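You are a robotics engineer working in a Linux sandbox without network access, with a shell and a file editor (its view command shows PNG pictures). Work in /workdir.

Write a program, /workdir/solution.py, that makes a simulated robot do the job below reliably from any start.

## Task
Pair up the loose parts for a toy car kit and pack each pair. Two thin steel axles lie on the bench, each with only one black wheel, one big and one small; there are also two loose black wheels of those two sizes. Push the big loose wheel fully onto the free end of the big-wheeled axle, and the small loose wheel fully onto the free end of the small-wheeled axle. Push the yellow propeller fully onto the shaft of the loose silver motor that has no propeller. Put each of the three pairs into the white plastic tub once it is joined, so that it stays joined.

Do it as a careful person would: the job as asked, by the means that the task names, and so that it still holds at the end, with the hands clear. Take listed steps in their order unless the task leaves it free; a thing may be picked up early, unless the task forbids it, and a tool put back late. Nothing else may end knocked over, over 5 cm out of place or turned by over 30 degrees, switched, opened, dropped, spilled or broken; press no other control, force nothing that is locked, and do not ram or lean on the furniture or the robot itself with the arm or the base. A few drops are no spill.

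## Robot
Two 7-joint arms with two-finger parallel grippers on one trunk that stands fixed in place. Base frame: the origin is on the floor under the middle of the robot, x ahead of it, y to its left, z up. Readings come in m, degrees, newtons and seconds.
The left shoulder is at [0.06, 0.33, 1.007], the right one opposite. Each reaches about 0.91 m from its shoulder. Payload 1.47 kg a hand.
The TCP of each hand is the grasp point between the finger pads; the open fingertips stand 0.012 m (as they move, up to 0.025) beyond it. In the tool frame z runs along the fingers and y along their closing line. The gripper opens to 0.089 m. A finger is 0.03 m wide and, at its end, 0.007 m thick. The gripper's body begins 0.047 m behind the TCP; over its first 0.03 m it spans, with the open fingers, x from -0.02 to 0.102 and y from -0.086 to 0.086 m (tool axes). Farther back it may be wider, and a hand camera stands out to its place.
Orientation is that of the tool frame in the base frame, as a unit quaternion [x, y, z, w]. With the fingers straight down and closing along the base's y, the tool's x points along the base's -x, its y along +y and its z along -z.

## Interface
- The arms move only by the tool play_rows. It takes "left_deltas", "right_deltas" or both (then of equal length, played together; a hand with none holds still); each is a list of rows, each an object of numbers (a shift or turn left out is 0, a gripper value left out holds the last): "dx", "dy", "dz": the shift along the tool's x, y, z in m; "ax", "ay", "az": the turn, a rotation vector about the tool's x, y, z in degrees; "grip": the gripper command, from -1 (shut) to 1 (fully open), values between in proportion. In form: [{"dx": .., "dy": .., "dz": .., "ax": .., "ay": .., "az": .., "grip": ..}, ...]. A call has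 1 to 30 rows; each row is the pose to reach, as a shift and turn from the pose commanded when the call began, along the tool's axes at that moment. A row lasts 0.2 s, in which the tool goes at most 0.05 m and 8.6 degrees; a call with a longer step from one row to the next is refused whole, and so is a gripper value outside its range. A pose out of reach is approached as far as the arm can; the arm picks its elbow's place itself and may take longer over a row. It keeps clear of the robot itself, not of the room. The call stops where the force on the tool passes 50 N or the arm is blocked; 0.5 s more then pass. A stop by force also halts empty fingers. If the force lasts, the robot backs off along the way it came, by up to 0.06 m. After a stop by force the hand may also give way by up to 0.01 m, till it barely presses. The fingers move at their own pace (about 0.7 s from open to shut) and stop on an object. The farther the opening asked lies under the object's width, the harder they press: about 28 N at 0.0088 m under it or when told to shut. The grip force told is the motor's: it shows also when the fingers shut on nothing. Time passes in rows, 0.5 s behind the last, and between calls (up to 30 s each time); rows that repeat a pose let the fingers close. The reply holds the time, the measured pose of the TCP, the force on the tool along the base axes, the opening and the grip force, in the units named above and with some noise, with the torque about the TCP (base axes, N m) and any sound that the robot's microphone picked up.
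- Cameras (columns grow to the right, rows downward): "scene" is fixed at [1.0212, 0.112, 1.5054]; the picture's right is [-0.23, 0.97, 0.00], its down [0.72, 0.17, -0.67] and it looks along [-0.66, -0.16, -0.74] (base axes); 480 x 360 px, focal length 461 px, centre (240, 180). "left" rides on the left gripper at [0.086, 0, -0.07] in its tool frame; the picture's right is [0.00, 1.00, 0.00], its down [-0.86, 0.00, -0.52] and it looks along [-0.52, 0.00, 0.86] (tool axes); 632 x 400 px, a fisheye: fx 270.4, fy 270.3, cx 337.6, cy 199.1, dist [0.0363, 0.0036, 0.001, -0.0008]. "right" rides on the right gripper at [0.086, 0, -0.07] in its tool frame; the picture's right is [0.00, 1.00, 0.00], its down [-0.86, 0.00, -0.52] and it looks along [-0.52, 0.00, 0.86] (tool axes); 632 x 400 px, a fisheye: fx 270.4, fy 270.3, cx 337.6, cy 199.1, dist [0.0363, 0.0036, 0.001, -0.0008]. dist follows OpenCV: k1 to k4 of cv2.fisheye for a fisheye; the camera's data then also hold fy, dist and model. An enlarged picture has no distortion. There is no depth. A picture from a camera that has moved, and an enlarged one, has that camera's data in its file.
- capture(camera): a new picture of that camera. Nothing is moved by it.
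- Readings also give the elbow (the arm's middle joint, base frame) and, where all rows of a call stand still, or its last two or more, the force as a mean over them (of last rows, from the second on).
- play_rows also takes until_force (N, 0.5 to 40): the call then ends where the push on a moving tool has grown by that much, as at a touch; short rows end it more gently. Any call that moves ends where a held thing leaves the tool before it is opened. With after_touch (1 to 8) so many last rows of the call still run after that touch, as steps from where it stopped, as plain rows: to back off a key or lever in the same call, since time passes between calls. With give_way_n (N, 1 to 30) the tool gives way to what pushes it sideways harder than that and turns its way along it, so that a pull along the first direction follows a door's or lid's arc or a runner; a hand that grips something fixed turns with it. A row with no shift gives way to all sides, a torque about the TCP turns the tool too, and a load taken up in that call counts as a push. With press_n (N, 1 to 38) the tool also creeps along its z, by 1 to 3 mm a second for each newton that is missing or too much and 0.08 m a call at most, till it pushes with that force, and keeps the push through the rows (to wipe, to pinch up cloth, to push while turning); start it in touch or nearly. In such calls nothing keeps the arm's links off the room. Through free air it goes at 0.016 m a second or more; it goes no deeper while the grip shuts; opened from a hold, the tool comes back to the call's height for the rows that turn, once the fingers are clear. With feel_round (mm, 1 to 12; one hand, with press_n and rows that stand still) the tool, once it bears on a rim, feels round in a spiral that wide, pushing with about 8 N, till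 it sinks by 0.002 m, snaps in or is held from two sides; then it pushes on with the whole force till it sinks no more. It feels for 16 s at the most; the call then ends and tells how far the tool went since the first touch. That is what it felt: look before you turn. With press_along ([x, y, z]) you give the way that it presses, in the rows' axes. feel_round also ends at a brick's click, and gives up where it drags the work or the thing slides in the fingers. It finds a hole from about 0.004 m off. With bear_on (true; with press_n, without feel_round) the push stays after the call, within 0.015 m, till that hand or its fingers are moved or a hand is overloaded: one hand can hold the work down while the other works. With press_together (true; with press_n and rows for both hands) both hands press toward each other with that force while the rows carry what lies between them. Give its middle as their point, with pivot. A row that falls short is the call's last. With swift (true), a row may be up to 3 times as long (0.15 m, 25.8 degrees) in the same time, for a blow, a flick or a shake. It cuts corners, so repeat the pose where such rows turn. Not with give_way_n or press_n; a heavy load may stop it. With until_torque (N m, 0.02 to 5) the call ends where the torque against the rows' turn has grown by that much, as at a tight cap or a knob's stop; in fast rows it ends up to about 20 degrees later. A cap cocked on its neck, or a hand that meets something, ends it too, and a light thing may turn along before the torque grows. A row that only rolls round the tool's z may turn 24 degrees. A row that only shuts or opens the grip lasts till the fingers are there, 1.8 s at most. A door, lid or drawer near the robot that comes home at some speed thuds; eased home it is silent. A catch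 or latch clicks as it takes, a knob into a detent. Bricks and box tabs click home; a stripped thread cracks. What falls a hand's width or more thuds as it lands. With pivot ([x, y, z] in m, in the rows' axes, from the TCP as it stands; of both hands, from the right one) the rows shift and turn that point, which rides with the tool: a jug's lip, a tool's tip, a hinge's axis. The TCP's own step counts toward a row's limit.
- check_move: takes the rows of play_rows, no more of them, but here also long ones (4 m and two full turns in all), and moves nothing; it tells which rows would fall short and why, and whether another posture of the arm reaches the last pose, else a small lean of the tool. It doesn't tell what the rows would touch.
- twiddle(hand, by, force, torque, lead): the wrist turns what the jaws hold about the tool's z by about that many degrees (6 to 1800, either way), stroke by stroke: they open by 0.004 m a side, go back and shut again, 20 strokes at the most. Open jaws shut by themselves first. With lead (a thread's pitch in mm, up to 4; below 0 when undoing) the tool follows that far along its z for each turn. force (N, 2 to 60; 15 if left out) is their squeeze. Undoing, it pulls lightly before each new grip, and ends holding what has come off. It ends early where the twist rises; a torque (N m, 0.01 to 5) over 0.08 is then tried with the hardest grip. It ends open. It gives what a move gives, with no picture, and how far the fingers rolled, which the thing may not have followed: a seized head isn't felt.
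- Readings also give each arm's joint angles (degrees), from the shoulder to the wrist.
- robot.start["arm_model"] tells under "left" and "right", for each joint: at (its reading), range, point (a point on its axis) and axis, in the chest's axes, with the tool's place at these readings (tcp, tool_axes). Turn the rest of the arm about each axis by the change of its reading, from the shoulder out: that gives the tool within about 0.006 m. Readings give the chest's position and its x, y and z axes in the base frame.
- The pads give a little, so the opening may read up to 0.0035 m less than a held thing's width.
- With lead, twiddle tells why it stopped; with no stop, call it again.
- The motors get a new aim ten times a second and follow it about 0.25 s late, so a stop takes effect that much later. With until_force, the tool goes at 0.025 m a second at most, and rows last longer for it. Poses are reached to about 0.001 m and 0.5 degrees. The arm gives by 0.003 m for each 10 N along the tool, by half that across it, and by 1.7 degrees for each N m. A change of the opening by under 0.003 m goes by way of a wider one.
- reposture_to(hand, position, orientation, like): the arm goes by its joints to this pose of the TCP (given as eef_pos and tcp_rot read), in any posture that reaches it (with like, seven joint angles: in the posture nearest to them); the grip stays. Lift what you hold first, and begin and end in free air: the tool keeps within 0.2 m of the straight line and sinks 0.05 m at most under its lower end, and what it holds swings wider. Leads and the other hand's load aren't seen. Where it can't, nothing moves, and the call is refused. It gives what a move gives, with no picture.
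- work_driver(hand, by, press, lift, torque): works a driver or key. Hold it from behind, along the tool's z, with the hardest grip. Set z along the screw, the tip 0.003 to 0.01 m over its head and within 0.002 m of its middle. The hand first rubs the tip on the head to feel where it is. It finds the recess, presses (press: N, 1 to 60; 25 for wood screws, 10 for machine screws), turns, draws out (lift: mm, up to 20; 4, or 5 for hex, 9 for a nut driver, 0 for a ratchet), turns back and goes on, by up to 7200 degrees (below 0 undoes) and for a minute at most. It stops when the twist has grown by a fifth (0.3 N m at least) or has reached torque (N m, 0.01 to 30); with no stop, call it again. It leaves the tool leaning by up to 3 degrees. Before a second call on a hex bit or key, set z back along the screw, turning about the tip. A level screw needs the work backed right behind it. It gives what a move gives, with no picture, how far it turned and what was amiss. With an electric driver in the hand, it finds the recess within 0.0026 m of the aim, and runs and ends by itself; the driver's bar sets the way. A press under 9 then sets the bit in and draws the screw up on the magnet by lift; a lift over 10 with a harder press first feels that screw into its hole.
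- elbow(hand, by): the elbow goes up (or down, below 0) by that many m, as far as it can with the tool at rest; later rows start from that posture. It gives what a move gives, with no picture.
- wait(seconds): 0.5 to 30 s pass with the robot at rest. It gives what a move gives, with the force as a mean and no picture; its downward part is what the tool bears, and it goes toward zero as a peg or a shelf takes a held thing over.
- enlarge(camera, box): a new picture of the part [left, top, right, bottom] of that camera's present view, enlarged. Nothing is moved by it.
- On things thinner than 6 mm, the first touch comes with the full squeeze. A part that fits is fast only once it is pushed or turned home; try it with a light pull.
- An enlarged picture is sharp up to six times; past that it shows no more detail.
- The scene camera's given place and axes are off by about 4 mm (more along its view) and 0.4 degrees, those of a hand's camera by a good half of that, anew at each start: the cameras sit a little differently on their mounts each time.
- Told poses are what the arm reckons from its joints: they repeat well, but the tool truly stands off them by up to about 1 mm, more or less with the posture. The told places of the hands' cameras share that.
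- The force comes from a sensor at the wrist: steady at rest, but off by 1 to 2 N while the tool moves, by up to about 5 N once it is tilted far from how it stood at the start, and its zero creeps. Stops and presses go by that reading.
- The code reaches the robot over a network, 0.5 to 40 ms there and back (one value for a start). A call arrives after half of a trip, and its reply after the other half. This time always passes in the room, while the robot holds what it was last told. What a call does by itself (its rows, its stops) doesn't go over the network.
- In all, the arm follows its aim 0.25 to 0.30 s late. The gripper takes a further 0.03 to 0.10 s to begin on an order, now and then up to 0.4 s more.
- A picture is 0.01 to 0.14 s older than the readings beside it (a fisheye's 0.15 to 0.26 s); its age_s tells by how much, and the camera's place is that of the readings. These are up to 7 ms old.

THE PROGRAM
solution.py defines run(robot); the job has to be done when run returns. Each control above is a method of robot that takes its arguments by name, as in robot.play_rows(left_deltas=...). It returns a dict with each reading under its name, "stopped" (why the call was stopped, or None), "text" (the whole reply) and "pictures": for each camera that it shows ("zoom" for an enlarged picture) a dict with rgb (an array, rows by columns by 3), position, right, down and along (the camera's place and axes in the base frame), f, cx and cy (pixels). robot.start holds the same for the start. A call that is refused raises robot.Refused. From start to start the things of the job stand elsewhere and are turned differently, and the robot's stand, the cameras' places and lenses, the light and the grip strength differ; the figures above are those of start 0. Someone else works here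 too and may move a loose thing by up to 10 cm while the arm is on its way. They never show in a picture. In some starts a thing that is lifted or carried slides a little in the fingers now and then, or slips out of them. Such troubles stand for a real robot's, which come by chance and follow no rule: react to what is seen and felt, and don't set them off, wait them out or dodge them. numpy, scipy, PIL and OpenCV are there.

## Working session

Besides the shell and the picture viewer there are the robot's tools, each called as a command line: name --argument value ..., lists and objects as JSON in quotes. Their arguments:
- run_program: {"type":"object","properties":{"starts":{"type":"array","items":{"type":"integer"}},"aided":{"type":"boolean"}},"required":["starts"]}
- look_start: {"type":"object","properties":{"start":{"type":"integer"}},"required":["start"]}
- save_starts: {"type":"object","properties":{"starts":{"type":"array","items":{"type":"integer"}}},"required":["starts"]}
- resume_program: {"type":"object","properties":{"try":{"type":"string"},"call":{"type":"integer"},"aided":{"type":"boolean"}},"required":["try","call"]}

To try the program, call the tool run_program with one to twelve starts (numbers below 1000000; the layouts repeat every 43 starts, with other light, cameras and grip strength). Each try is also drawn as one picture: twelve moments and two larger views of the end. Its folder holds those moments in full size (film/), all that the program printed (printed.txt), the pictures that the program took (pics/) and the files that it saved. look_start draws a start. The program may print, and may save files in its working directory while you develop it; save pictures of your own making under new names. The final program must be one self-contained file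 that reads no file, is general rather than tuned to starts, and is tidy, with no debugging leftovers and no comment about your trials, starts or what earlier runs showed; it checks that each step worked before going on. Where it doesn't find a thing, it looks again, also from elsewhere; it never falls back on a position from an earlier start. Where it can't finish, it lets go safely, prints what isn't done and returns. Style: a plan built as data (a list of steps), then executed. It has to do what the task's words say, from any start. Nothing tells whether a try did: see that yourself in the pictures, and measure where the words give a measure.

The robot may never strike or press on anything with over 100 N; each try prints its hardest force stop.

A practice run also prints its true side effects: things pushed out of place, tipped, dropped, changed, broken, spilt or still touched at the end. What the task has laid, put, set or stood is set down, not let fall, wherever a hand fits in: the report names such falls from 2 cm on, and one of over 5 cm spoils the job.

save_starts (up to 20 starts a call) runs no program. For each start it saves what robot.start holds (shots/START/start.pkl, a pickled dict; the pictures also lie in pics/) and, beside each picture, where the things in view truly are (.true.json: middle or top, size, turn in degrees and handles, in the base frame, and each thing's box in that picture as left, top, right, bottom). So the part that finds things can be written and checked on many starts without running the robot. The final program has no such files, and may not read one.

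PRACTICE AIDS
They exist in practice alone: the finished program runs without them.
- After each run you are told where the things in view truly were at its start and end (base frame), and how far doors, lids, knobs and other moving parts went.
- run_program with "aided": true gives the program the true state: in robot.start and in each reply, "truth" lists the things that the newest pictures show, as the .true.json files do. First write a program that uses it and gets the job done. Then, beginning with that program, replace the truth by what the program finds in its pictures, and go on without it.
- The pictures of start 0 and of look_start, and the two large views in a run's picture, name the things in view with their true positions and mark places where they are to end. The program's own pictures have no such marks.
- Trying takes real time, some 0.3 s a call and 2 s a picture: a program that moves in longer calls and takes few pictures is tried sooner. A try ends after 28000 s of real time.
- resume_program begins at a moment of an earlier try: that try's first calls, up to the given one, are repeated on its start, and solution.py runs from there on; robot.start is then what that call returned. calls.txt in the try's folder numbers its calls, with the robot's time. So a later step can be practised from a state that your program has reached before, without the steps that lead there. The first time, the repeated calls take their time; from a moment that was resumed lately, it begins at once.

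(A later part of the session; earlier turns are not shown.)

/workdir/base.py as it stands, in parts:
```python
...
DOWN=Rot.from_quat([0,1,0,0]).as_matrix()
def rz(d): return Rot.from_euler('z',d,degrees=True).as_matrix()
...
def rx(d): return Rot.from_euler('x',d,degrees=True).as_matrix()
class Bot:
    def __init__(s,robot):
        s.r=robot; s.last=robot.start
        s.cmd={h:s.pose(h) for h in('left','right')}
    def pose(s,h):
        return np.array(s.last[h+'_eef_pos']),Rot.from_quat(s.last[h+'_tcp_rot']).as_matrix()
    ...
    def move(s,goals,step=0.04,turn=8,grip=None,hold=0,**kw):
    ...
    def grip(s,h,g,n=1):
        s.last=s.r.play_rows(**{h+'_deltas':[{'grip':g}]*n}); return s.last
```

```bash
cd /workdir; cat > mont.py <<'E'
import sys,cv2,numpy as np,os
# usage: mont.py cols cell files...
cols=int(sys.argv[1]); cell=int(sys.argv[2]); fs=sys.argv[3:]
ims=[]
for f in fs:
    im=cv2.imread(f); s=cell/im.shape[1]
    im=cv2.resize(im,None,fx=s,fy=s,interpolation=cv2.INTER_AREA if s<1 else cv2.INTER_CUBIC)
    cv2.putText(im,os.path.basename(f)[:-4],(4,14),0,0.45,(0,255,255),1); ims.append(im)
rows=[]
for i in range(0,len(ims),cols):
    r=ims[i:i+cols]; H=max(x.shape[0] for x in r)
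    o=np.zeros((H,cell*cols,3),np.uint8)
    for j,x in enumerate(r): o[:x.shape[0],j*cell:j*cell+x.shape[1]]=x[:,:cell]
    rows.append(o)
cv2.imwrite('tmp/m.png',np.vstack(rows))
E
python3 mont.py 2 632 runs/004_start0/pics/*zoom.png runs/004_start0/pics/002_left.png runs/004_start0/pics/009_left.png
```

```text
(no output)
```

View /workdir/tmp/m.png

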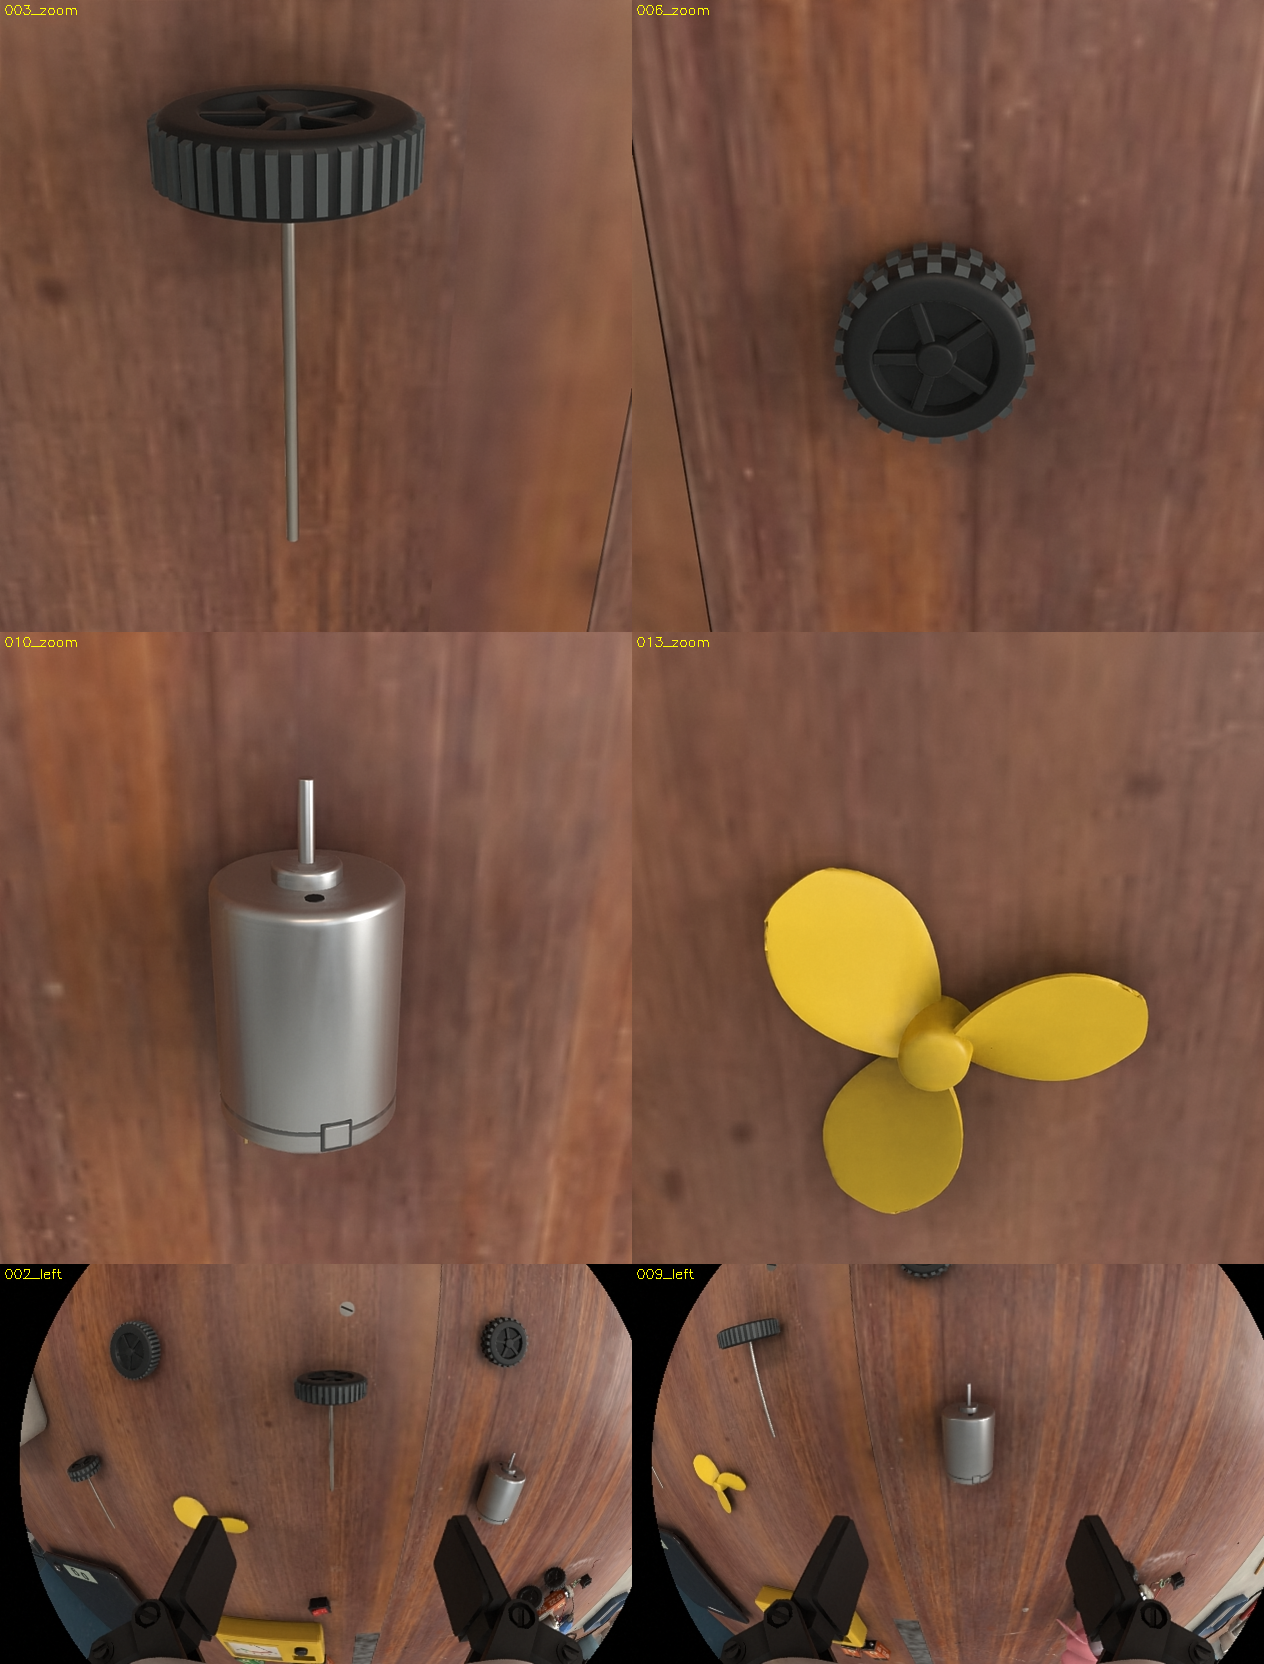

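```bash
cd /workdir; cat > kin.py <<'E'
import pickle
from base import *
from scipy.optimize import least_squares
st=pickle.load(open('shots/0/start.pkl','rb'))
def fk(h,q,pts=False):
    m=st['arm_model'][h]; R=np.eye(3); t=np.array(st['chest position']); P=[]
    for a,p,q0,qi in zip(m['axis'],m['point'],m['at'],q):
        P.append(R@p+t)
        Ri=Rot.from_rotvec(np.array(a)*np.radians(qi-q0)).as_matrix()
        t=t+R@(p-Ri@p); R=R@Ri
    if pts: return np.array(P)
    return R@m['tcp']+t,R@np.array(m['tool_axes']).T
def ik(h,p,R,q0=None):
    m=st['arm_model'][h]; rg=np.array(m['range'])
    best=None
    for j7 in(-120,0,120):
        q=np.array([30,20,0,80,0,60,j7],float)
        def f(q):
            a,b=fk(h,q); return np.r_[(a-p)*1000,Rot.from_matrix(b.T@R).as_rotvec(degrees=True)*3,q[2]*0.01]
        r=least_squares(f,q,bounds=(rg[:,0],rg[:,1]))
        if best is None or r.cost<best.cost: best=r
    return best.x,np.linalg.norm(best.fun[:6])
if __name__=='__main__':
  np.set_printoptions(precision=0,suppress=True)
  for J in([.5,0,.88],[.6,0,.88]):
    for tb in(20,35,45):
        RB=rx(-tb)@rz(270)@DOWN
        print(J,tb,'B',*ik('left',np.array(J)+[0,.03,0],RB))
        for ya in(0,180):
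            RA=rx(90-tb)@rz(ya)@DOWN
            print('    A',ya,*ik('right',np.array(J)+[0,-.03,0.03],RA), RA[:,2]@RB[:,0])
E
python3 kin.py
```

```text
[0.5, 0, 0.88] 20 B [ 29.  12.   0. 120.  27.  41.  99.] 4.555879367691048e-13
    A 0 [ 13.  16.   0. 127.  87.  67. 130.] 3.008278771769996e-13 0.9999999999999998
    A 180 [ 13.  16.   0. 127.  87.  67. -50.] 2.8055270663525947e-13 0.9999999999999998
[0.5, 0, 0.88] 35 B [ 25.  12.   0. 124.  52.  41.  76.] 2.557302604962271e-13
    A 0 [ 18.  11.   0. 126.  75.  54. 144.] 2.986212247473195e-13 1.0
    A 180 [ 18.  11.   0. 126.  75.  54. -36.] 5.952629446517372e-13 1.0
[0.5, 0, 0.88] 45 B [ 22.  13.   0. 125.  67.  45.  61.] 2.326813704152761e-13
    A 0 [ 22.   9.  -0. 125.  63.  47. 156.] 2.0670882518924665e-11 1.0
    A 180 [ 22.   9.   0. 125.  63.  47. -24.] 1.8236590632107202e-13 1.0
[0.6, 0, 0.88] 20 B [24. 28. -0. 97. 24. 49. 99.] 5.843534666782852e-13
    A 0 [ 10.  31.  -0. 105.  82.  69. 138.] 2.635155978702526e-12 0.9999999999999998
    A 180 [ 10.  31.   0. 105.  82.  69. -42.] 1.7944820415078732e-13 0.9999999999999998
[0.6, 0, 0.88] 35 B [ 20.  27.   0. 102.  46.  48.  79.] 3.718907432649826e-13
    A 0 [   8.   58.    0.   58. -120.  -69.  -19.] 4.2190281511182264e-13 1.0
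    A 180 [ 14.  27.  -0. 104.  69.  58. -30.] 5.081958382173443e-13 1.0
[0.6, 0, 0.88] 45 B [ 17.  28.  -0. 103.  60.  51.  67.] 4.612535497123868e-13
    A 0 [ 17.  25.  -0. 103.  57.  53. 160.] 4.309566767710856e-13 1.0
    A 180 [ 17.  25.   0. 103.  57.  53. -20.] 1.6649106557340864e-13 1.0
```

```bash
cd /workdir; cat >> base.py <<'E'
def proj(c,P):
    d=np.array(P)-c['position']; x,y,z=d@c['right'],d@c['down'],d@c['along']
    if c.get('model')=='fisheye':
        r=np.hypot(x,y); t=np.arctan2(r,z); k=c['dist']; td=t*(1+k[0]*t**2+k[1]*t**4+k[2]*t**6+k[3]*t**8)
        return np.array([c['cx']+c['f']*td*x/r,c['cy']+c['fy']*td*y/r]).T
    return np.array([c['cx']+c['f']*x/z,c['cy']+c['f']*y/z]).T
def G(w): return w/0.089*2-1
def zoom(robot,h,P,half=60):
    c=robot.capture(camera=h)['pictures'][h]
    H,W=c['rgb'].shape[:2]
    u,v=proj(c,P); u=np.clip(u,half,W-half); v=np.clip(v,half,H-half)
    return robot.enlarge(camera=h,box=[int(u-half),int(v-half),int(u+half),int(v+half)])['pictures']['zoom']
def show(b,tag=''):
    r=b.last
    print(tag,r['time'],r['stopped'],*[f"{h[0]}: {r[h+'_eef_pos']} F{r[h+'_force']} w{r[h+'_width']} g{r[h+'_gripper_force']}" for h in('left','right')])
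E
cat base.py > solution.py; cat >> solution.py <<'E'
def run(robot):
    b=Bot(robot); A=np.array
    b.move({'left':(A([.5905,.1,.88]),DOWN),'right':(A([.54,-.2,.98]),DOWN)})
    zoom(robot,'right',[.543,-.204,.82],110)
    b.grip('left',G(0.02))
    b.move({'left':(A([.5905,.1,.8155]),DOWN)},step=0.015); show(b)
    b.grip('left',-1,2); show(b)
    zoom(robot,'left',[.6,.1,.798],80)
    zoom(robot,'scene',[.6,.1,.83],50)
    b.move({'left':(A([.5905,.1,.90]),DOWN)},step=0.02); show(b)
    b.move({'left':(A([.55,.25,.90]),rz(130)@DOWN)}); show(b)
    b.move({'left':(A([.55,.25,.90]),rz(270)@DOWN),'right':(A([.54,-.02,.92]),rz(-90)@DOWN)}); show(b)
    b.move({'right':(A([.54,-.02,.86]),rz(-180)@DOWN)},grip=G(0.05)); show(b)
    b.move({'right':(A([.54,-.02,.81]),rz(-180)@DOWN)},step=0.015); show(b)
    b.move({'right':(A([.54,-.02,.795]),rz(-180)@DOWN)},step=0.001,until_force=3); show(b); print(b.last['text'])
    p,R=b.pose('right')
    b.move({'right':(p+[0,0,0.004],rz(-180)@DOWN)}); show(b)
    b.grip('right',-1,2); show(b)
    zoom(robot,'right',[.54,-.02,.785],80)
    zoom(robot,'scene',[.54,-.02,.83],50)
    b.move({'right':(A([.54,-.1,.92]),rz(-180)@DOWN)},step=0.02); show(b)
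    RB=rx(-35)@rz(270)@DOWN; RA=rx(55)@rz(180)@DOWN
    J=A([.55,0.05,.92]); s=-RB[:,0]
    pB=J-RB@[-.042,0,.0175]; pA=J-RA@[0,0,.0255]
    b.move({'right':(pA+s*0.04,RA)}); show(b)
    b.move({'left':(pB,RB)}); show(b)
    for gap in(0.04,0.02,0.006):
        b.move({'right':(pA+s*gap,RA)}); show(b)
        zoom(robot,'left',J+s*gap/2,55); zoom(robot,'right',J+s*gap/2,80)
    zoom(robot,'scene',J,60)
E
```

```text
(no output)
```

run_program --starts '[0]' --aided true

```text
start 0: the program ran to its end; ended at 37 s after 42 calls; force stops 0; side effects: wheel set is still touched; wheel set/wheel is still touched; picture: runs/005_start0/film.png
truly, at the start (base frame, m): big wheel set middle [0.598, 0.1, 0.798], turned -90.0 degrees; tub for flat batteries middle [0.543, -0.204, 0.815], turned 92.0 degrees; small wheel set middle [0.648, -0.1, 0.794], turned -90.0 degrees; can motor middle [0.637, 0.22, 0.794], turned -90.0 degrees; big pull-off wheel middle [0.54, -0.02, 0.785], turned -90.0 degrees; small pull-off wheel middle [0.54, 0.2, 0.785], turned -90.0 degrees
truly, at the end (base frame, m): big wheel set middle [0.55, 0.078, 0.9], turned 180.0 degrees; tub for flat batteries middle [0.543, -0.204, 0.815], turned 92.0 degrees; small wheel set middle [0.648, -0.1, 0.794], turned -90.0 degrees; can motor middle [0.637, 0.22, 0.794], turned -90.0 degrees; big pull-off wheel middle [0.549, 0.042, 0.925], turned -90.0 degrees; small pull-off wheel middle [0.54, 0.2, 0.785], turned -90.0 degrees; yellow propeller middle [0.682, 0.005, 0.785], turned -90.0 degrees; red switch rocker middle [0.79, 0.085, 0.793], turned to -12.0 degrees (shut -12.0, open 12.0); red rocker switch middle [0.791, 0.085, 0.787], turned -75.0 degrees; battery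 test key middle [0.86, 0.06, 0.811], slid to -0.0 (shut 0.0, open 0.003); battery tester middle [0.88, 0.02, 0.795], turned -90.0 degrees; fan car middle [0.824, 0.367, 0.82], turned -139.0 degrees; pink car propeller middle [0.86, 0.341, 0.831], turned to -0.0 degrees (shut 0.0, open 360.0); front car wheels middle [0.804, 0.387, 0.794], turned to -0.1 degrees (shut 0.0, open 360.0); rear car wheels middle [0.834, 0.361, 0.798], turned to -0.1 degrees (shut 0.0, open 360.0); battery clip middle [0.803, 0.399, 0.806], turned -139.0 degrees
truly, parts that move: kitchen scale tare button slides from 0 (shut) to 2 (open) mm: -0 at the start, -0 to -0 on the way, -0 at the end; pink car propeller turns from 0 (shut) to 360 (open) degrees: -0 at the start, -0 to -0 on the way, -0 at the end; rear car wheels turns from 0 (shut) to 360 (open) degrees: -0.1 at the start, -0.1 to -0.1 on the way, -0.1 at the end; front car wheels turns from 0 (shut) to 360 (open) degrees: -0.1 at the start, -0.1 to -0.1 on the way, -0.1 at the end; red switch rocker turns from -12 (shut) to 12 (open) degrees: -12 at the start, -12 to -12 on the way, -12 at the end; battery test key slides from 0 (shut) to 3 (open) mm: -0 at the start, -0 to -0 on the way, -0 at the end
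.0, 0.2] w0.0021 g23.6 r: [0.5402, -0.0198, 0.8096] F[0.1, 0.3, -0.1] w0.0499 g0.1
STOP stopped in row 10 (right hand): the force on the tool changed by as much as was asked; the commanded pose now lies on the row's line, as far along as the tool got
 26.0 stopped in row 10 (right hand): the force on the tool changed by as much as was asked; the commanded pose now lies on the row's line, as far along as the tool got l: [0.5492, 0.2504, 0.9] F[0.2, -0.1, 0.1] w0.0021 g23.8 r: [0.5402, -0.0199, 0.8032] F[-0.3, 0.2, 0.2] w0.0499 g0.0
time: 26.0
left_eef_pos: [0.5492, 0.2504, 0.9]
left_tcp_rot: [0.707, 0.707, 0.001, -0.001]
left_force: [0.2, -0.1, 0.1]
left_ft_torque: [0.0, 0.03, 0.0]
left_width: 0.0021
left_gripper_force: 23.8
left_joint angles: [80.7, 47.7, -87.4, 113.6, 50.6, 72.5, 64.4]
left_elbow: [0.147, 0.1231, 1.2019]
right_eef_pos: [0.5402, -0.0199, 0.8032]
right_tcp_rot: [1.0, 0.001, -0.002, 0.0]
right_force: [-0.3, 0.2, 0.2]
right_ft_torque: [-0.06, -0.02, 0.0]
right_width: 0.0499
right_gripper_force: 0.0
right_joint angles: [72.1, 41.8, -47.0, 101.0, 37.2, 54.2, 9.3]
right_elbow: [0.165, -0.1301, 1.2012]
right joints allow a turn about the tool's z of: [180.0, -240.0]
chest position: [0.0001, 0.0001, 1.0069]
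chest axes: [[1.0, 0.0, 0.0], [0.0, 1.0, 0.0], [0.0, 0.0, 1.0]]
stopped in row 10 (right hand): the force on the tool changed by as much as was asked; the commanded pose now lies on the row's line, as far along as the tool got
 26.8 None l: [0.5492, 0.2503, 0.9] F[0.1, 0.2, 0.2] w0.0021 g23.9 r: [0.5401, -0.0204, 0.807] F[0.1, 0.3, -0.5] w0.0499 g0.0
 28.1 None l: [0.5493, 0.2503, 0.9] F[0.3, 0.2, 0.2] w0.0021 g23.7 r: [0.54, -0.0202, 0.8067] F[0.3, 0.3, -0.3] w0.0361 g27.8
 30.3 None l: [0.5492, 0.2503, 0.9001] F[0.0, -0.1, 0.1] w0.0021 g23.4 r: [0.5386, -0.0999, 0.9197] F[0.3, 0.4, 0.0] w0.0361 g28.0
 32.3 None l: [0.5492, 0.2503, 0.9] F[0.2, -0.1, 0.1] w0.0021 g23.9 r: [0.5498, -0.0034, 0.9575] F[-0.1, 0.6, -0.3] w0.0361 g28.0
 33.9 None l: [0.5499, 0.0941, 0.9103] F[-0.1, 0.4, -0.6] w0.0021 g23.8 r: [0.5493, -0.0038, 0.9574] F[0.4, 0.5, -0.5] w0.0361 g28.0
 34.6 None l: [0.55, 0.0944, 0.9103] F[-0.1, 0.3, -0.6] w0.0021 g23.9 r: [0.5494, -0.0038, 0.9573] F[0.4, 0.4, -0.4] w0.0361 g28.6
 35.7 None l: [0.55, 0.0944, 0.9103] F[-0.4, 0.3, -0.6] w0.0021 g23.8 r: [0.5493, 0.0119, 0.9457] F[0.1, -0.3, -0.7] w0.0361 g27.9
 36.7 None l: [0.55, 0.0943, 0.9103] F[-0.1, 0.2, -0.7] w0.0021 g23.9 r: [0.5498, 0.024, 0.9376] F[0.3, 0.1, -0.4] w0.0361 g28.2
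```

```bash
cd /workdir; python3 mont.py 4 450 runs/005_start0/pics/*zoom.png; head -8 runs/005_start0/printed.txt
```

```text
 7.0 None l: [0.5904, 0.1001, 0.8155] F[0.0, -0.4, 0.3] w0.0196 g0.0 r: [0.5398, -0.1993, 0.9804] F[0.2, 0.0, -0.1] w0.0888 g0.1
 8.3 None l: [0.5904, 0.1001, 0.8153] F[0.1, 0.0, 0.2] w0.0021 g23.5 r: [0.5399, -0.1993, 0.9804] F[-0.1, 0.0, -0.2] w0.0888 g0.0
 10.1 None l: [0.5903, 0.1004, 0.9002] F[0.1, 0.0, -0.2] w0.0021 g24.1 r: [0.5399, -0.1992, 0.9804] F[0.2, -0.1, -0.1] w0.0888 g0.1
 14.1 None l: [0.5494, 0.2497, 0.8997] F[-0.2, 0.1, -0.2] w0.0021 g23.6 r: [0.5399, -0.1993, 0.9804] F[0.5, -0.1, -0.5] w0.0888 g0.0
 18.2 None l: [0.5495, 0.25, 0.8999] F[-0.2, -0.2, 0.2] w0.0021 g24.3 r: [0.5397, -0.0191, 0.9212] F[-0.2, 0.0, -0.8] w0.0888 g0.1
 22.0 None l: [0.5495, 0.2502, 0.8999] F[0.0, -0.1, 0.0] w0.0021 g23.8 r: [0.54, -0.0205, 0.8599] F[-0.1, 0.3, -0.2] w0.0499 g0.0
 23.4 None l: [0.5494, 0.2502, 0.8999] F[0.0, 0.0, 0.2] w0.0021 g23.6 r: [0.5402, -0.0198, 0.8096] F[0.1, 0.3, -0.1] w0.0499 g0.1
STOP stopped in row 10 (right hand): the force on the tool changed by as much as was asked; the commanded pose now lies on the row's line, as far along as the tool got
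```

View /workdir/tmp/m.png

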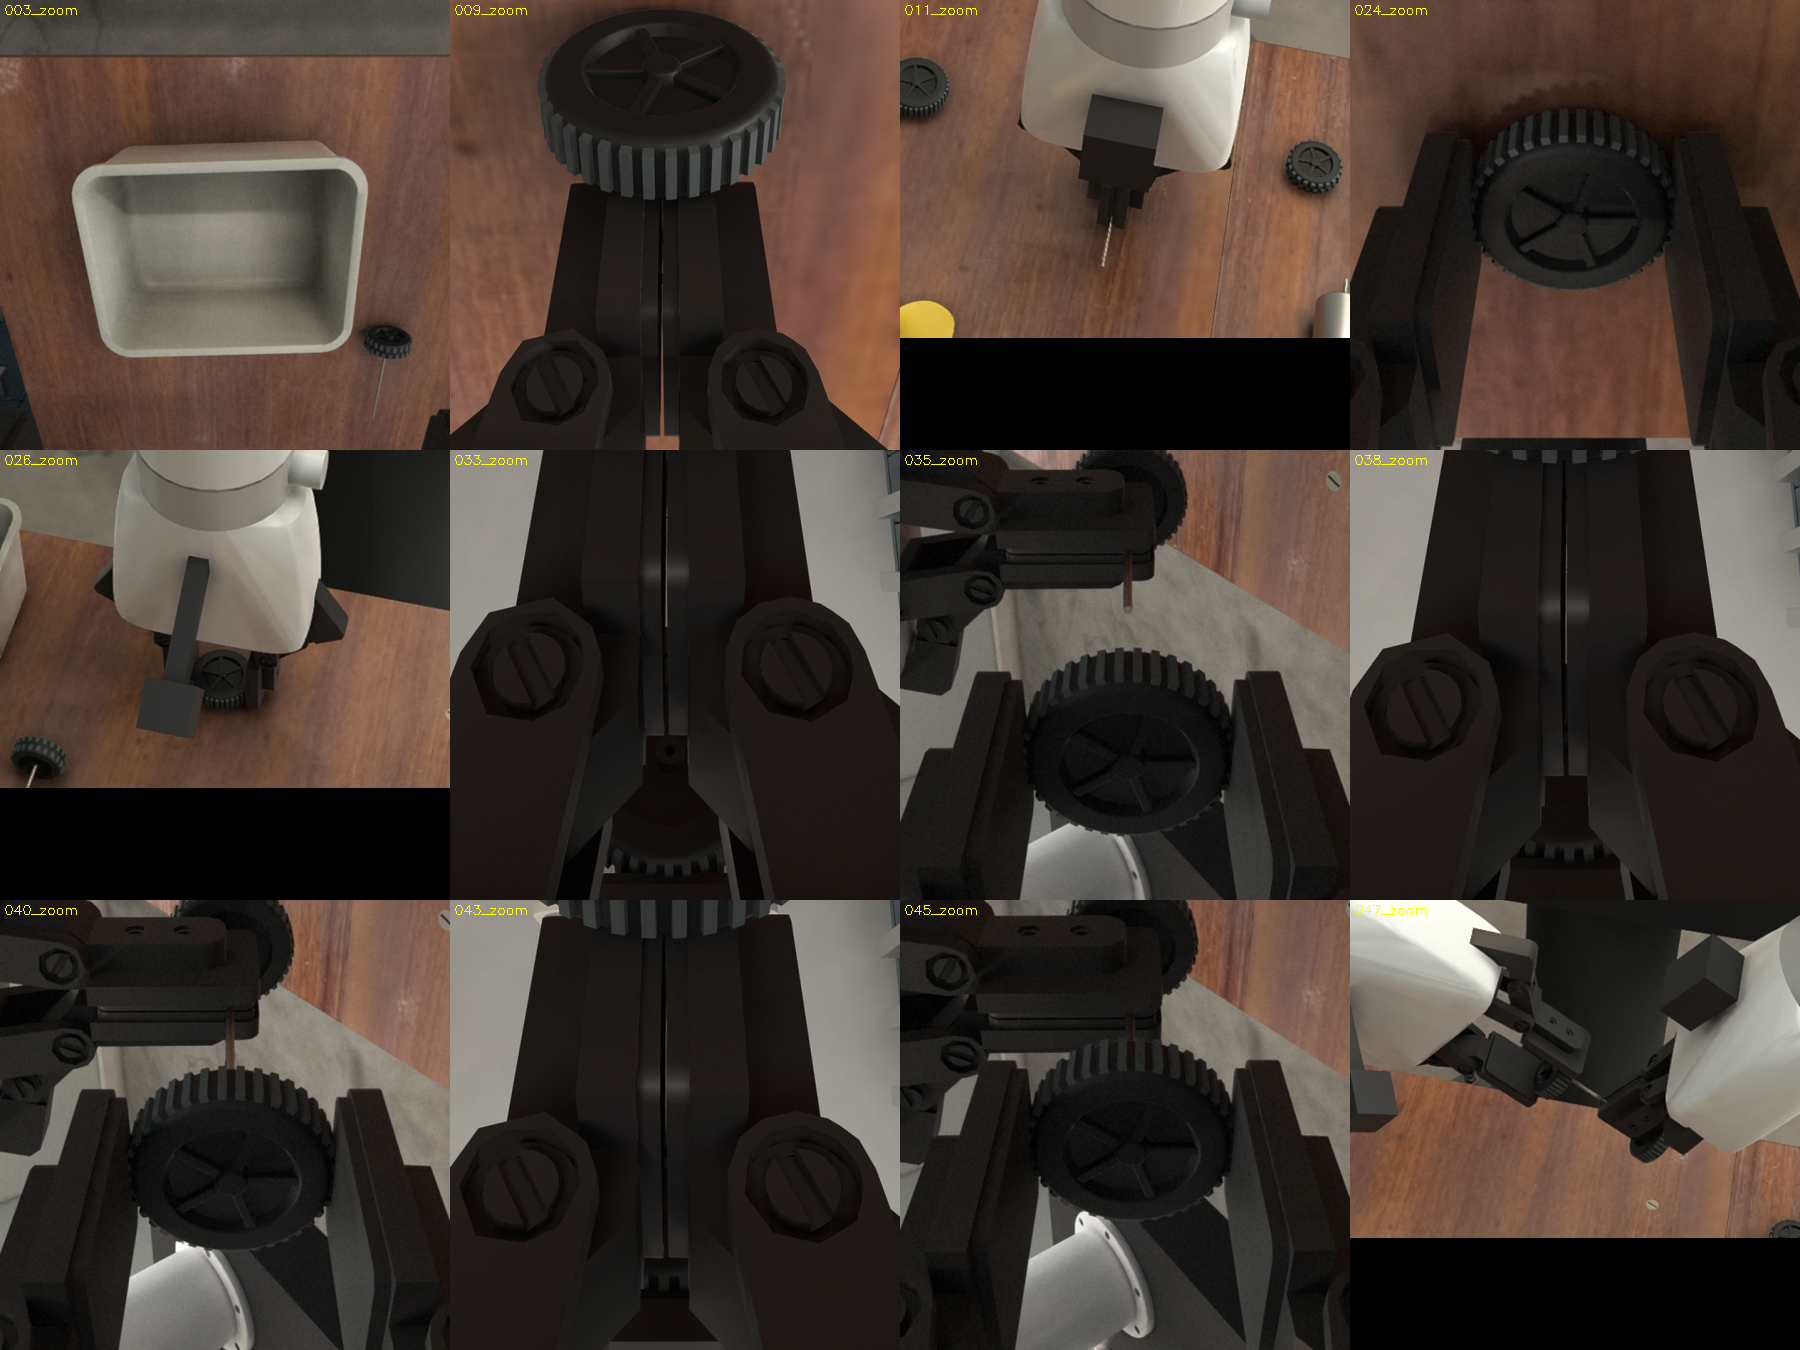

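```bash
cd /workdir; cat base.py > solution.py; cat >> solution.py <<'E'
np.set_printoptions(precision=1,suppress=True)
def run(robot):
    b=Bot(robot); A=np.array
    if 'left_eef_pos' not in robot.start: pass
    RB=rx(-35)@rz(270)@DOWN; RA=rx(55)@rz(180)@DOWN
    J=A([.55,0.05,.92]); s=-RB[:,0]
    pB=J-RB@[-.042,0,.0175]; pA=J-RA@[0,0,.0255]
    b.cmd={'left':(pB,RB),'right':(pA+s*.006,RA)}
    def rep(t):
        (a,Ra),(c,Rb)=b.pose('right'),b.pose('left')
        print(t,RA.T@(a+Ra@[0,0,.0255]-c-Rb@[-.042,0,.0175])*1000,RA.T@b.last['right_force'],RA.T@b.last['left_force'],b.last['right_width'],b.last['left_width'],b.last['text'].split('chest axes')[1].split('\n')[1:])
    for gap in list(range(2,-19,-1))+[-12,-8,-6,-4]:
        b.move({'right':(pA+s*gap/1000,RA)},hold=2); rep(gap)
    zoom(robot,'scene',J,40)
    zoom(robot,'left',pB+RB@[.02,0,.0175],80)
    zoom(robot,'right',J,80)
E
sed -i "s/s.r=robot; s.last=robot.start/s.r=robot; s.last=robot.start if 'left_eef_pos' in robot.start else robot.wait(seconds=0.5)/" base.py solution.py
```

```text
(no output)
```

resume_program --try "005_start0" --call 42

```text
start 0: the program ran to its end; ended at 67 s after 31 calls; force stops 0; side effects: wheel set is still touched; wheel set/wheel is still touched; picture: runs/006_start0/film.png
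truly, at the start (base frame, m): big wheel set middle [0.598, 0.1, 0.798], turned -90.0 degrees; tub for flat batteries middle [0.543, -0.204, 0.815], turned 92.0 degrees; small wheel set middle [0.648, -0.1, 0.794], turned -90.0 degrees; can motor middle [0.637, 0.22, 0.794], turned -90.0 degrees; big pull-off wheel middle [0.54, -0.02, 0.785], turned -90.0 degrees; small pull-off wheel middle [0.54, 0.2, 0.785], turned -90.0 degrees
truly, at the end (base frame, m): big wheel set middle [0.549, 0.078, 0.9], turned 180.0 degrees; tub for flat batteries middle [0.543, -0.204, 0.815], turned 92.0 degrees; small wheel set middle [0.648, -0.1, 0.794], turned -90.0 degrees; can motor middle [0.637, 0.22, 0.794], turned -90.0 degrees; big pull-off wheel middle [0.549, 0.05, 0.92], turned -90.0 degrees; small pull-off wheel middle [0.54, 0.2, 0.785], turned -90.0 degrees; yellow propeller middle [0.682, 0.005, 0.785], turned -90.0 degrees; red switch rocker middle [0.79, 0.085, 0.793], turned to -12.0 degrees (shut -12.0, open 12.0); red rocker switch middle [0.791, 0.085, 0.787], turned -75.0 degrees; battery test key middle [0.86, 0.06, 0.811], slid to -0.0 (shut 0.0, open 0.003); battery tester middle [0.88, 0.02, 0.795], turned -90.0 degrees; fan car middle [0.824, 0.367, 0.82], turned -139.0 degrees; pink car propeller middle [0.86, 0.341, 0.831], turned to -0.0 degrees (shut 0.0, open 360.0); front car wheels middle [0.804, 0.387, 0.794], turned to -0.1 degrees (shut 0.0, open 360.0); rear car wheels middle [0.834, 0.361, 0.798], turned to -0.1 degrees (shut 0.0, open 360.0); battery clip middle [0.803, 0.399, 0.806], turned -139.0 degrees
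truly, parts that move: kitchen scale tare button slides from 0 (shut) to 2 (open) mm: -0 at the start, -0 to -0 on the way, -0 at the end; pink car propeller turns from 0 (shut) to 360 (open) degrees: -0 at the start, -0 to -0 on the way, -0 at the end; rear car wheels turns from 0 (shut) to 360 (open) degrees: -0.1 at the start, -0.1 to -0.1 on the way, -0.1 at the end; front car wheels turns from 0 (shut) to 360 (open) degrees: -0.1 at the start, -0.1 to -0.1 on the way, -0.1 at the end; red switch rocker turns from -12 (shut) to 12 (open) degrees: -12 at the start, -12 to -12 on the way, -12 at the end; battery test key slides from 0 (shut) to 3 (open) mm: -0 at the start, -0 to -0 on the way, -0 at the end
2 [ 0.2  0.1 -2.8] [0.1 0.3 0.7] [-0.4  0.2  0.8] 0.0361 0.0021 []
1 [-0.1  0.2 -1.9] [ 0.2  0.6 -0. ] [-0.3  0.1  0.7] 0.0361 0.0021 []
0 [-0.2  0.1 -1.7] [ 0.4  1.1 -0.8] [-0.5 -0.2  1.7] 0.0361 0.0021 []
-1 [-0.   0.1  0.5] [1.  0.8 0.7] [-0.7  0.3  0.5] 0.0361 0.0021 []
-2 [-0.2  0.   1.3] [0.4 0.7 0.2] [-0.8  0.2  0.8] 0.0361 0.0021 []
-3 [-0.4 -0.2  2. ] [0.7 1.2 0.1] [-1.  -0.3  0.9] 0.0361 0.0021 []
-4 [0.1 0.1 2.1] [ 0.7  0.4 -1.6] [-0.6 -0.   2.4] 0.0361 0.0021 []
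-5 [-0.1  0.1  2.2] [ 0.4  0.  -2.4] [-0.6  0.5  3.5] 0.0361 0.0021 []
-6 [ 0.1 -0.1  3.5] [ 0.5 -0.5 -2.8] [-0.8  0.5  3.6] 0.0361 0.0021 ['heard: snap']
-7 [ 0.  -0.1  3.5] [ 0.4  0.  -3.5] [-0.8  0.2  4.4] 0.0361 0.0021 []
-8 [0.2 0.1 3.6] [ 0.3  0.1 -4.1] [-0.4  0.4  5. ] 0.0361 0.0021 []
-9 [0.3 0.2 3.7] [-0.1 -0.1 -5.3] [0.  0.5 6.3] 0.0361 0.0021 []
-10 [0.3 0.1 3.6] [-0.1 -0.2 -5.9] [0.5 0.6 7. ] 0.0361 0.0021 []
-11 [ 0.1 -0.1  3.7] [-0.5 -0.1 -6.2] [0.5 0.4 7.5] 0.0361 0.0021 []
-12 [ 0.1 -0.   3.6] [-1.  -0.5 -7.6] [1.  1.  8.7] 0.0361 0.0021 []
-13 [0.2 0.1 3.6] [-1.3 -0.5 -8.2] [1.4 1.1 9.3] 0.0361 0.0021 []
-14 [0.3 0.2 3.5] [-1.7 -0.9 -8.9] [1.6 1.2 9.8] 0.0361 0.0021 []
-15 [-0.1  0.2  3.7] [ -2.2  -1.  -10.2] [ 2.2  1.4 11. ] 0.0361 0.0021 []
-16 [-0.2  0.   3.7] [ -2.4  -0.9 -10.9] [ 2.5  1.6 11.9] 0.0361 0.0021 []
-17 [0.2 0.2 3.6] [ -2.6  -1.1 -11.1] [ 2.7  1.7 12.3] 0.0361 0.0021 []
-18 [0.2 0.3 3.6] [ -2.2  -0.7 -11.6] [ 1.9  1.3 12.5] 0.0361 0.0021 []
-12 [0.1 0.2 3.6] [-1.6 -0.4 -7.7] [1.5 0.7 8.7] 0.0361 0.0021 []
-8 [-0.1  0.5  3.7] [-0.2 -0.1 -4.4] [0.  0.8 5.5] 0.0361 0.0021 []
-6 [0.5 0.3 3.4] [-0.1  0.2 -3.2] [0.1 0.4 4.1] 0.0361 0.0021 []
-4 [0.3 0.  3.3] [ 1.   0.3 -0.3] [-1.2  0.4  1.6] 0.0361 0.0021 []
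```

```bash
cd /workdir; python3 mont.py 3 632 runs/006_start0/pics/*zoom.png
```

```text
(no output)
```

View /workdir/tmp/m.png

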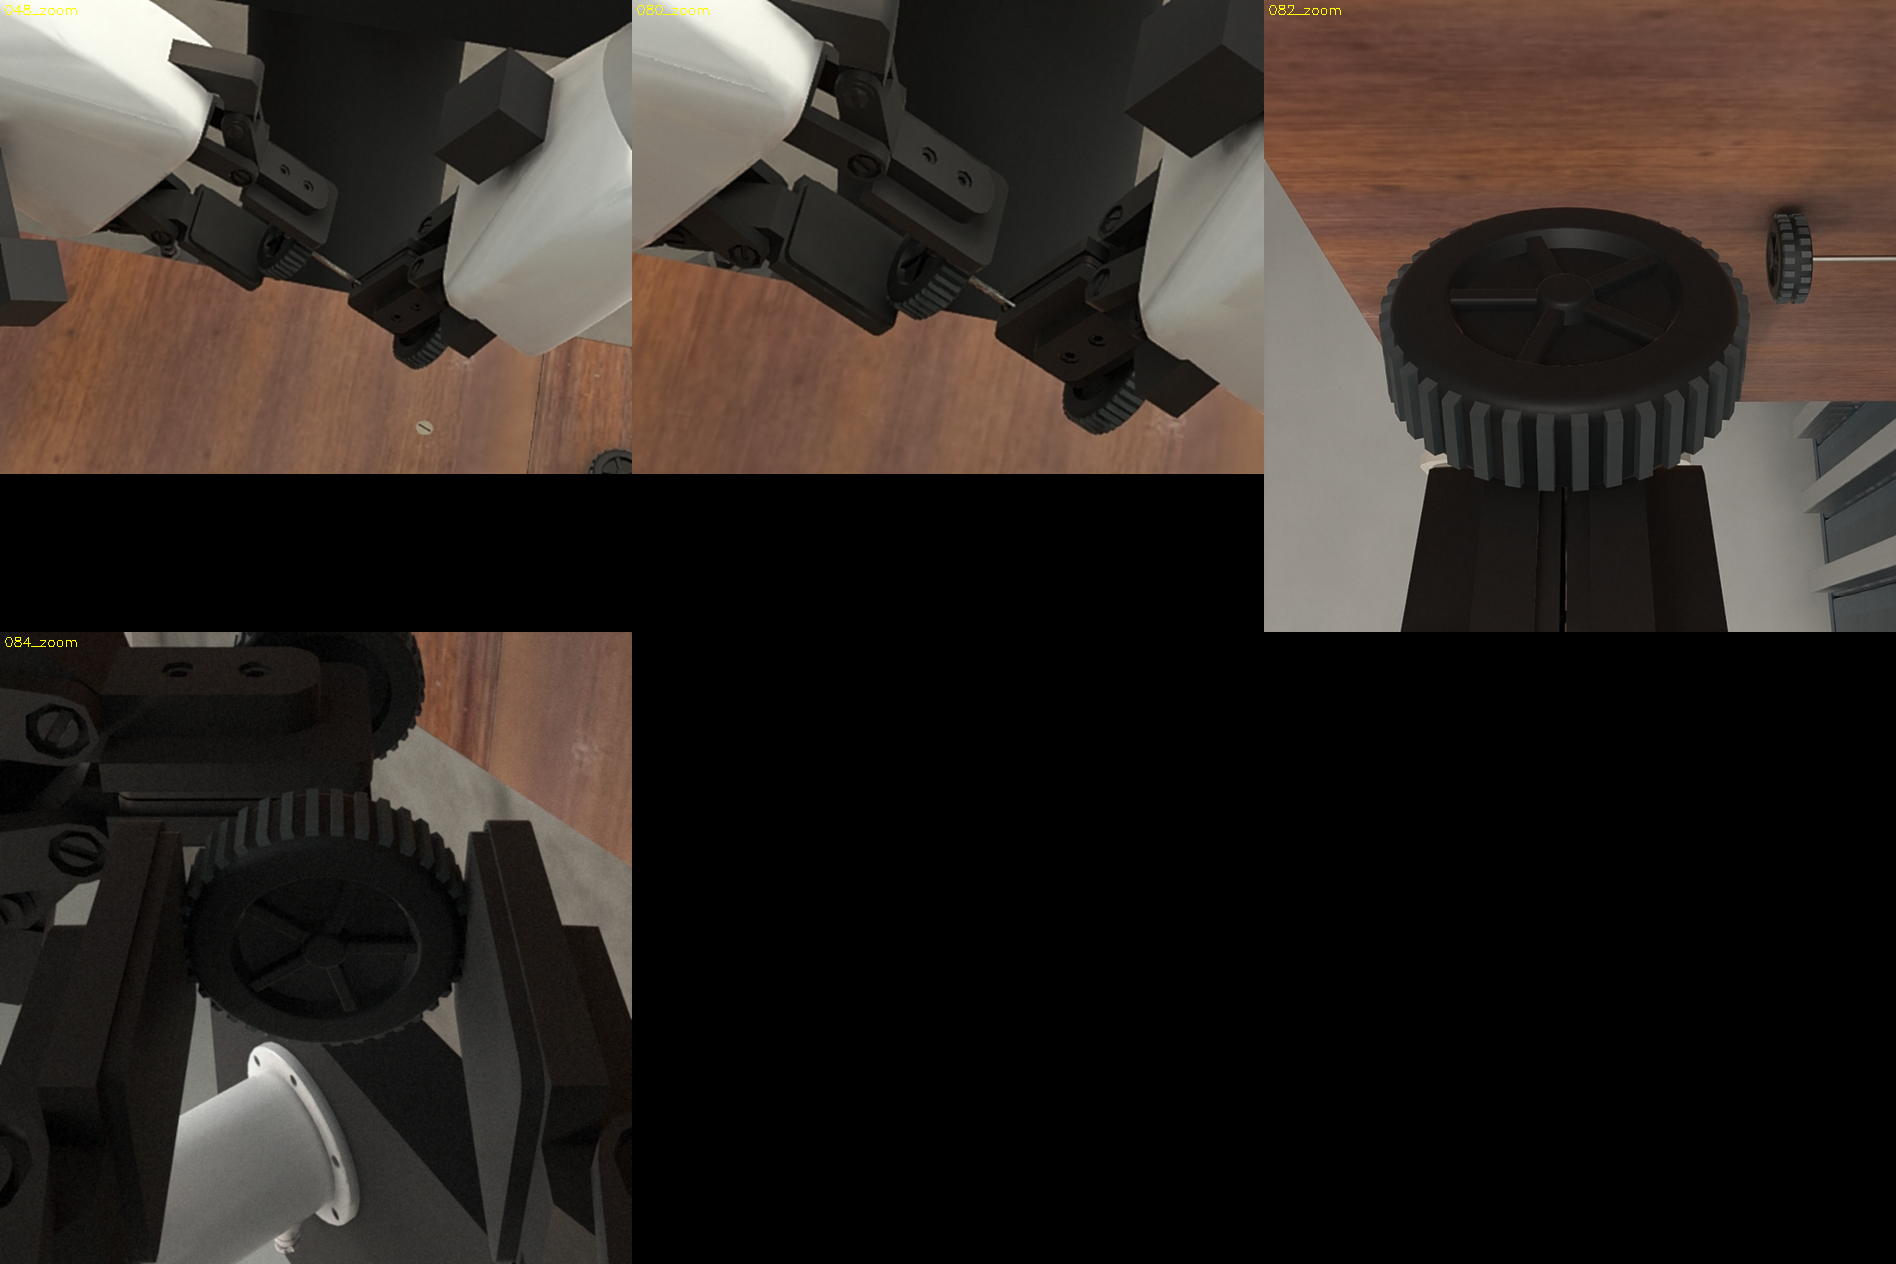

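```bash
cd /workdir; cat base.py > solution.py; cat >> solution.py <<'E'
np.set_printoptions(precision=1,suppress=True)
def run(robot):
    b=Bot(robot); A=np.array
    RB=rx(-35)@rz(270)@DOWN; RA=rx(55)@rz(180)@DOWN
    J=A([.55,0.05,.92]); s=-RB[:,0]
    pB=J-RB@[-.042,0,.0175]; pA=J-RA@[0,0,.0255]
    b.cmd={'left':(pB,RB),'right':(pA+s*.006,RA)}
    log=open('log.txt','w')
    def rep(t):
        (a,Ra),(c,Rb)=b.pose('right'),b.pose('left')
        print(t,RA.T@(a+Ra@[0,0,.0255]-c-Rb@[-.042,0,.0175])*1000,RA.T@b.last['right_force'],b.last['text'].split('chest axes')[1].split('\n')[1:],b.last.get('heard',''),file=log,flush=True)
    for gap in [0,-4,-8,-4,-2,0,2,4,6,8,10,12,14,16,18,20,24,6]:
        b.move({'right':(pA+s*gap/1000,RA)},hold=2,step=0.001); rep(gap)
    for off in [(1,0,0),(-1,0,0),(0,1,0),(0,-1,0),(2,0,0),(-2,0,0),(0,2,0),(0,-2,0),(3,0,0),(0,3,0),(0,0,5),(0,0,10)]:
        R=RA@rx(off[2]); p=J-R@[0,0,.0255]+RA@[off[0]/1000,off[1]/1000,0]
        b.move({'right':(p+s*.006,R)},hold=2)
        for gap in(-2,-6,-12):
            b.move({'right':(p+s*gap/1000,R)},hold=2,step=0.001); rep((off,gap))
        b.move({'right':(p+s*.024,R)},hold=2,step=0.002); rep('   out')
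E
```

```text
(no output)
```

resume_program --try "005_start0" --call 42

```text
start 0: the program ran to its end; ended at 223 s after 78 calls; force stops 0; side effects: wheel set is still touched; wheel set/wheel is still touched; picture: runs/007_start0/film.png
truly, at the start (base frame, m): big wheel set middle [0.598, 0.1, 0.798], turned -90.0 degrees; tub for flat batteries middle [0.543, -0.204, 0.815], turned 92.0 degrees; small wheel set middle [0.648, -0.1, 0.794], turned -90.0 degrees; can motor middle [0.637, 0.22, 0.794], turned -90.0 degrees; big pull-off wheel middle [0.54, -0.02, 0.785], turned -90.0 degrees; small pull-off wheel middle [0.54, 0.2, 0.785], turned -90.0 degrees
truly, at the end (base frame, m): big wheel set middle [0.549, 0.079, 0.9], turned 179.0 degrees; tub for flat batteries middle [0.543, -0.204, 0.815], turned 92.0 degrees; small wheel set middle [0.648, -0.1, 0.794], turned -90.0 degrees; can motor middle [0.637, 0.22, 0.794], turned -90.0 degrees; big pull-off wheel middle [0.549, 0.027, 0.936], turned -89.0 degrees; small pull-off wheel middle [0.54, 0.2, 0.785], turned -90.0 degrees; yellow propeller middle [0.682, 0.005, 0.785], turned -90.0 degrees; red switch rocker middle [0.79, 0.085, 0.793], turned to -12.0 degrees (shut -12.0, open 12.0); red rocker switch middle [0.791, 0.085, 0.787], turned -75.0 degrees; battery test key middle [0.86, 0.06, 0.811], slid to -0.0 (shut 0.0, open 0.003); battery tester middle [0.88, 0.02, 0.795], turned -90.0 degrees; kitchen scale tare button middle [0.779, -0.29, 0.799], slid to -0.0 (shut 0.0, open 0.002); fan car middle [0.824, 0.367, 0.82], turned -139.0 degrees; pink car propeller middle [0.86, 0.341, 0.831], turned to -0.0 degrees (shut 0.0, open 360.0); front car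 wheels middle [0.804, 0.387, 0.794], turned to -0.1 degrees (shut 0.0, open 360.0); rear car wheels middle [0.834, 0.361, 0.798], turned to -0.1 degrees (shut 0.0, open 360.0)
truly, parts that move: red switch rocker turns from -12 (shut) to 12 (open) degrees: -12 at the start, -12 to -12 on the way, -12 at the end; battery test key slides from 0 (shut) to 3 (open) mm: -0 at the start, -0 to -0 on the way, -0 at the end; pink car propeller turns from 0 (shut) to 360 (open) degrees: -0 at the start, -0 to -0 on the way, -0 at the end; front car wheels turns from 0 (shut) to 360 (open) degrees: -0.1 at the start, -0.1 to -0.1 on the way, -0.1 at the end; rear car wheels turns from 0 (shut) to 360 (open) degrees: -0.1 at the start, -0.1 to -0.1 on the way, -0.1 at the end; kitchen scale tare button slides from 0 (shut) to 2 (open) mm: -0 at the start, -0 to -0 on the way, -0 at the end
```

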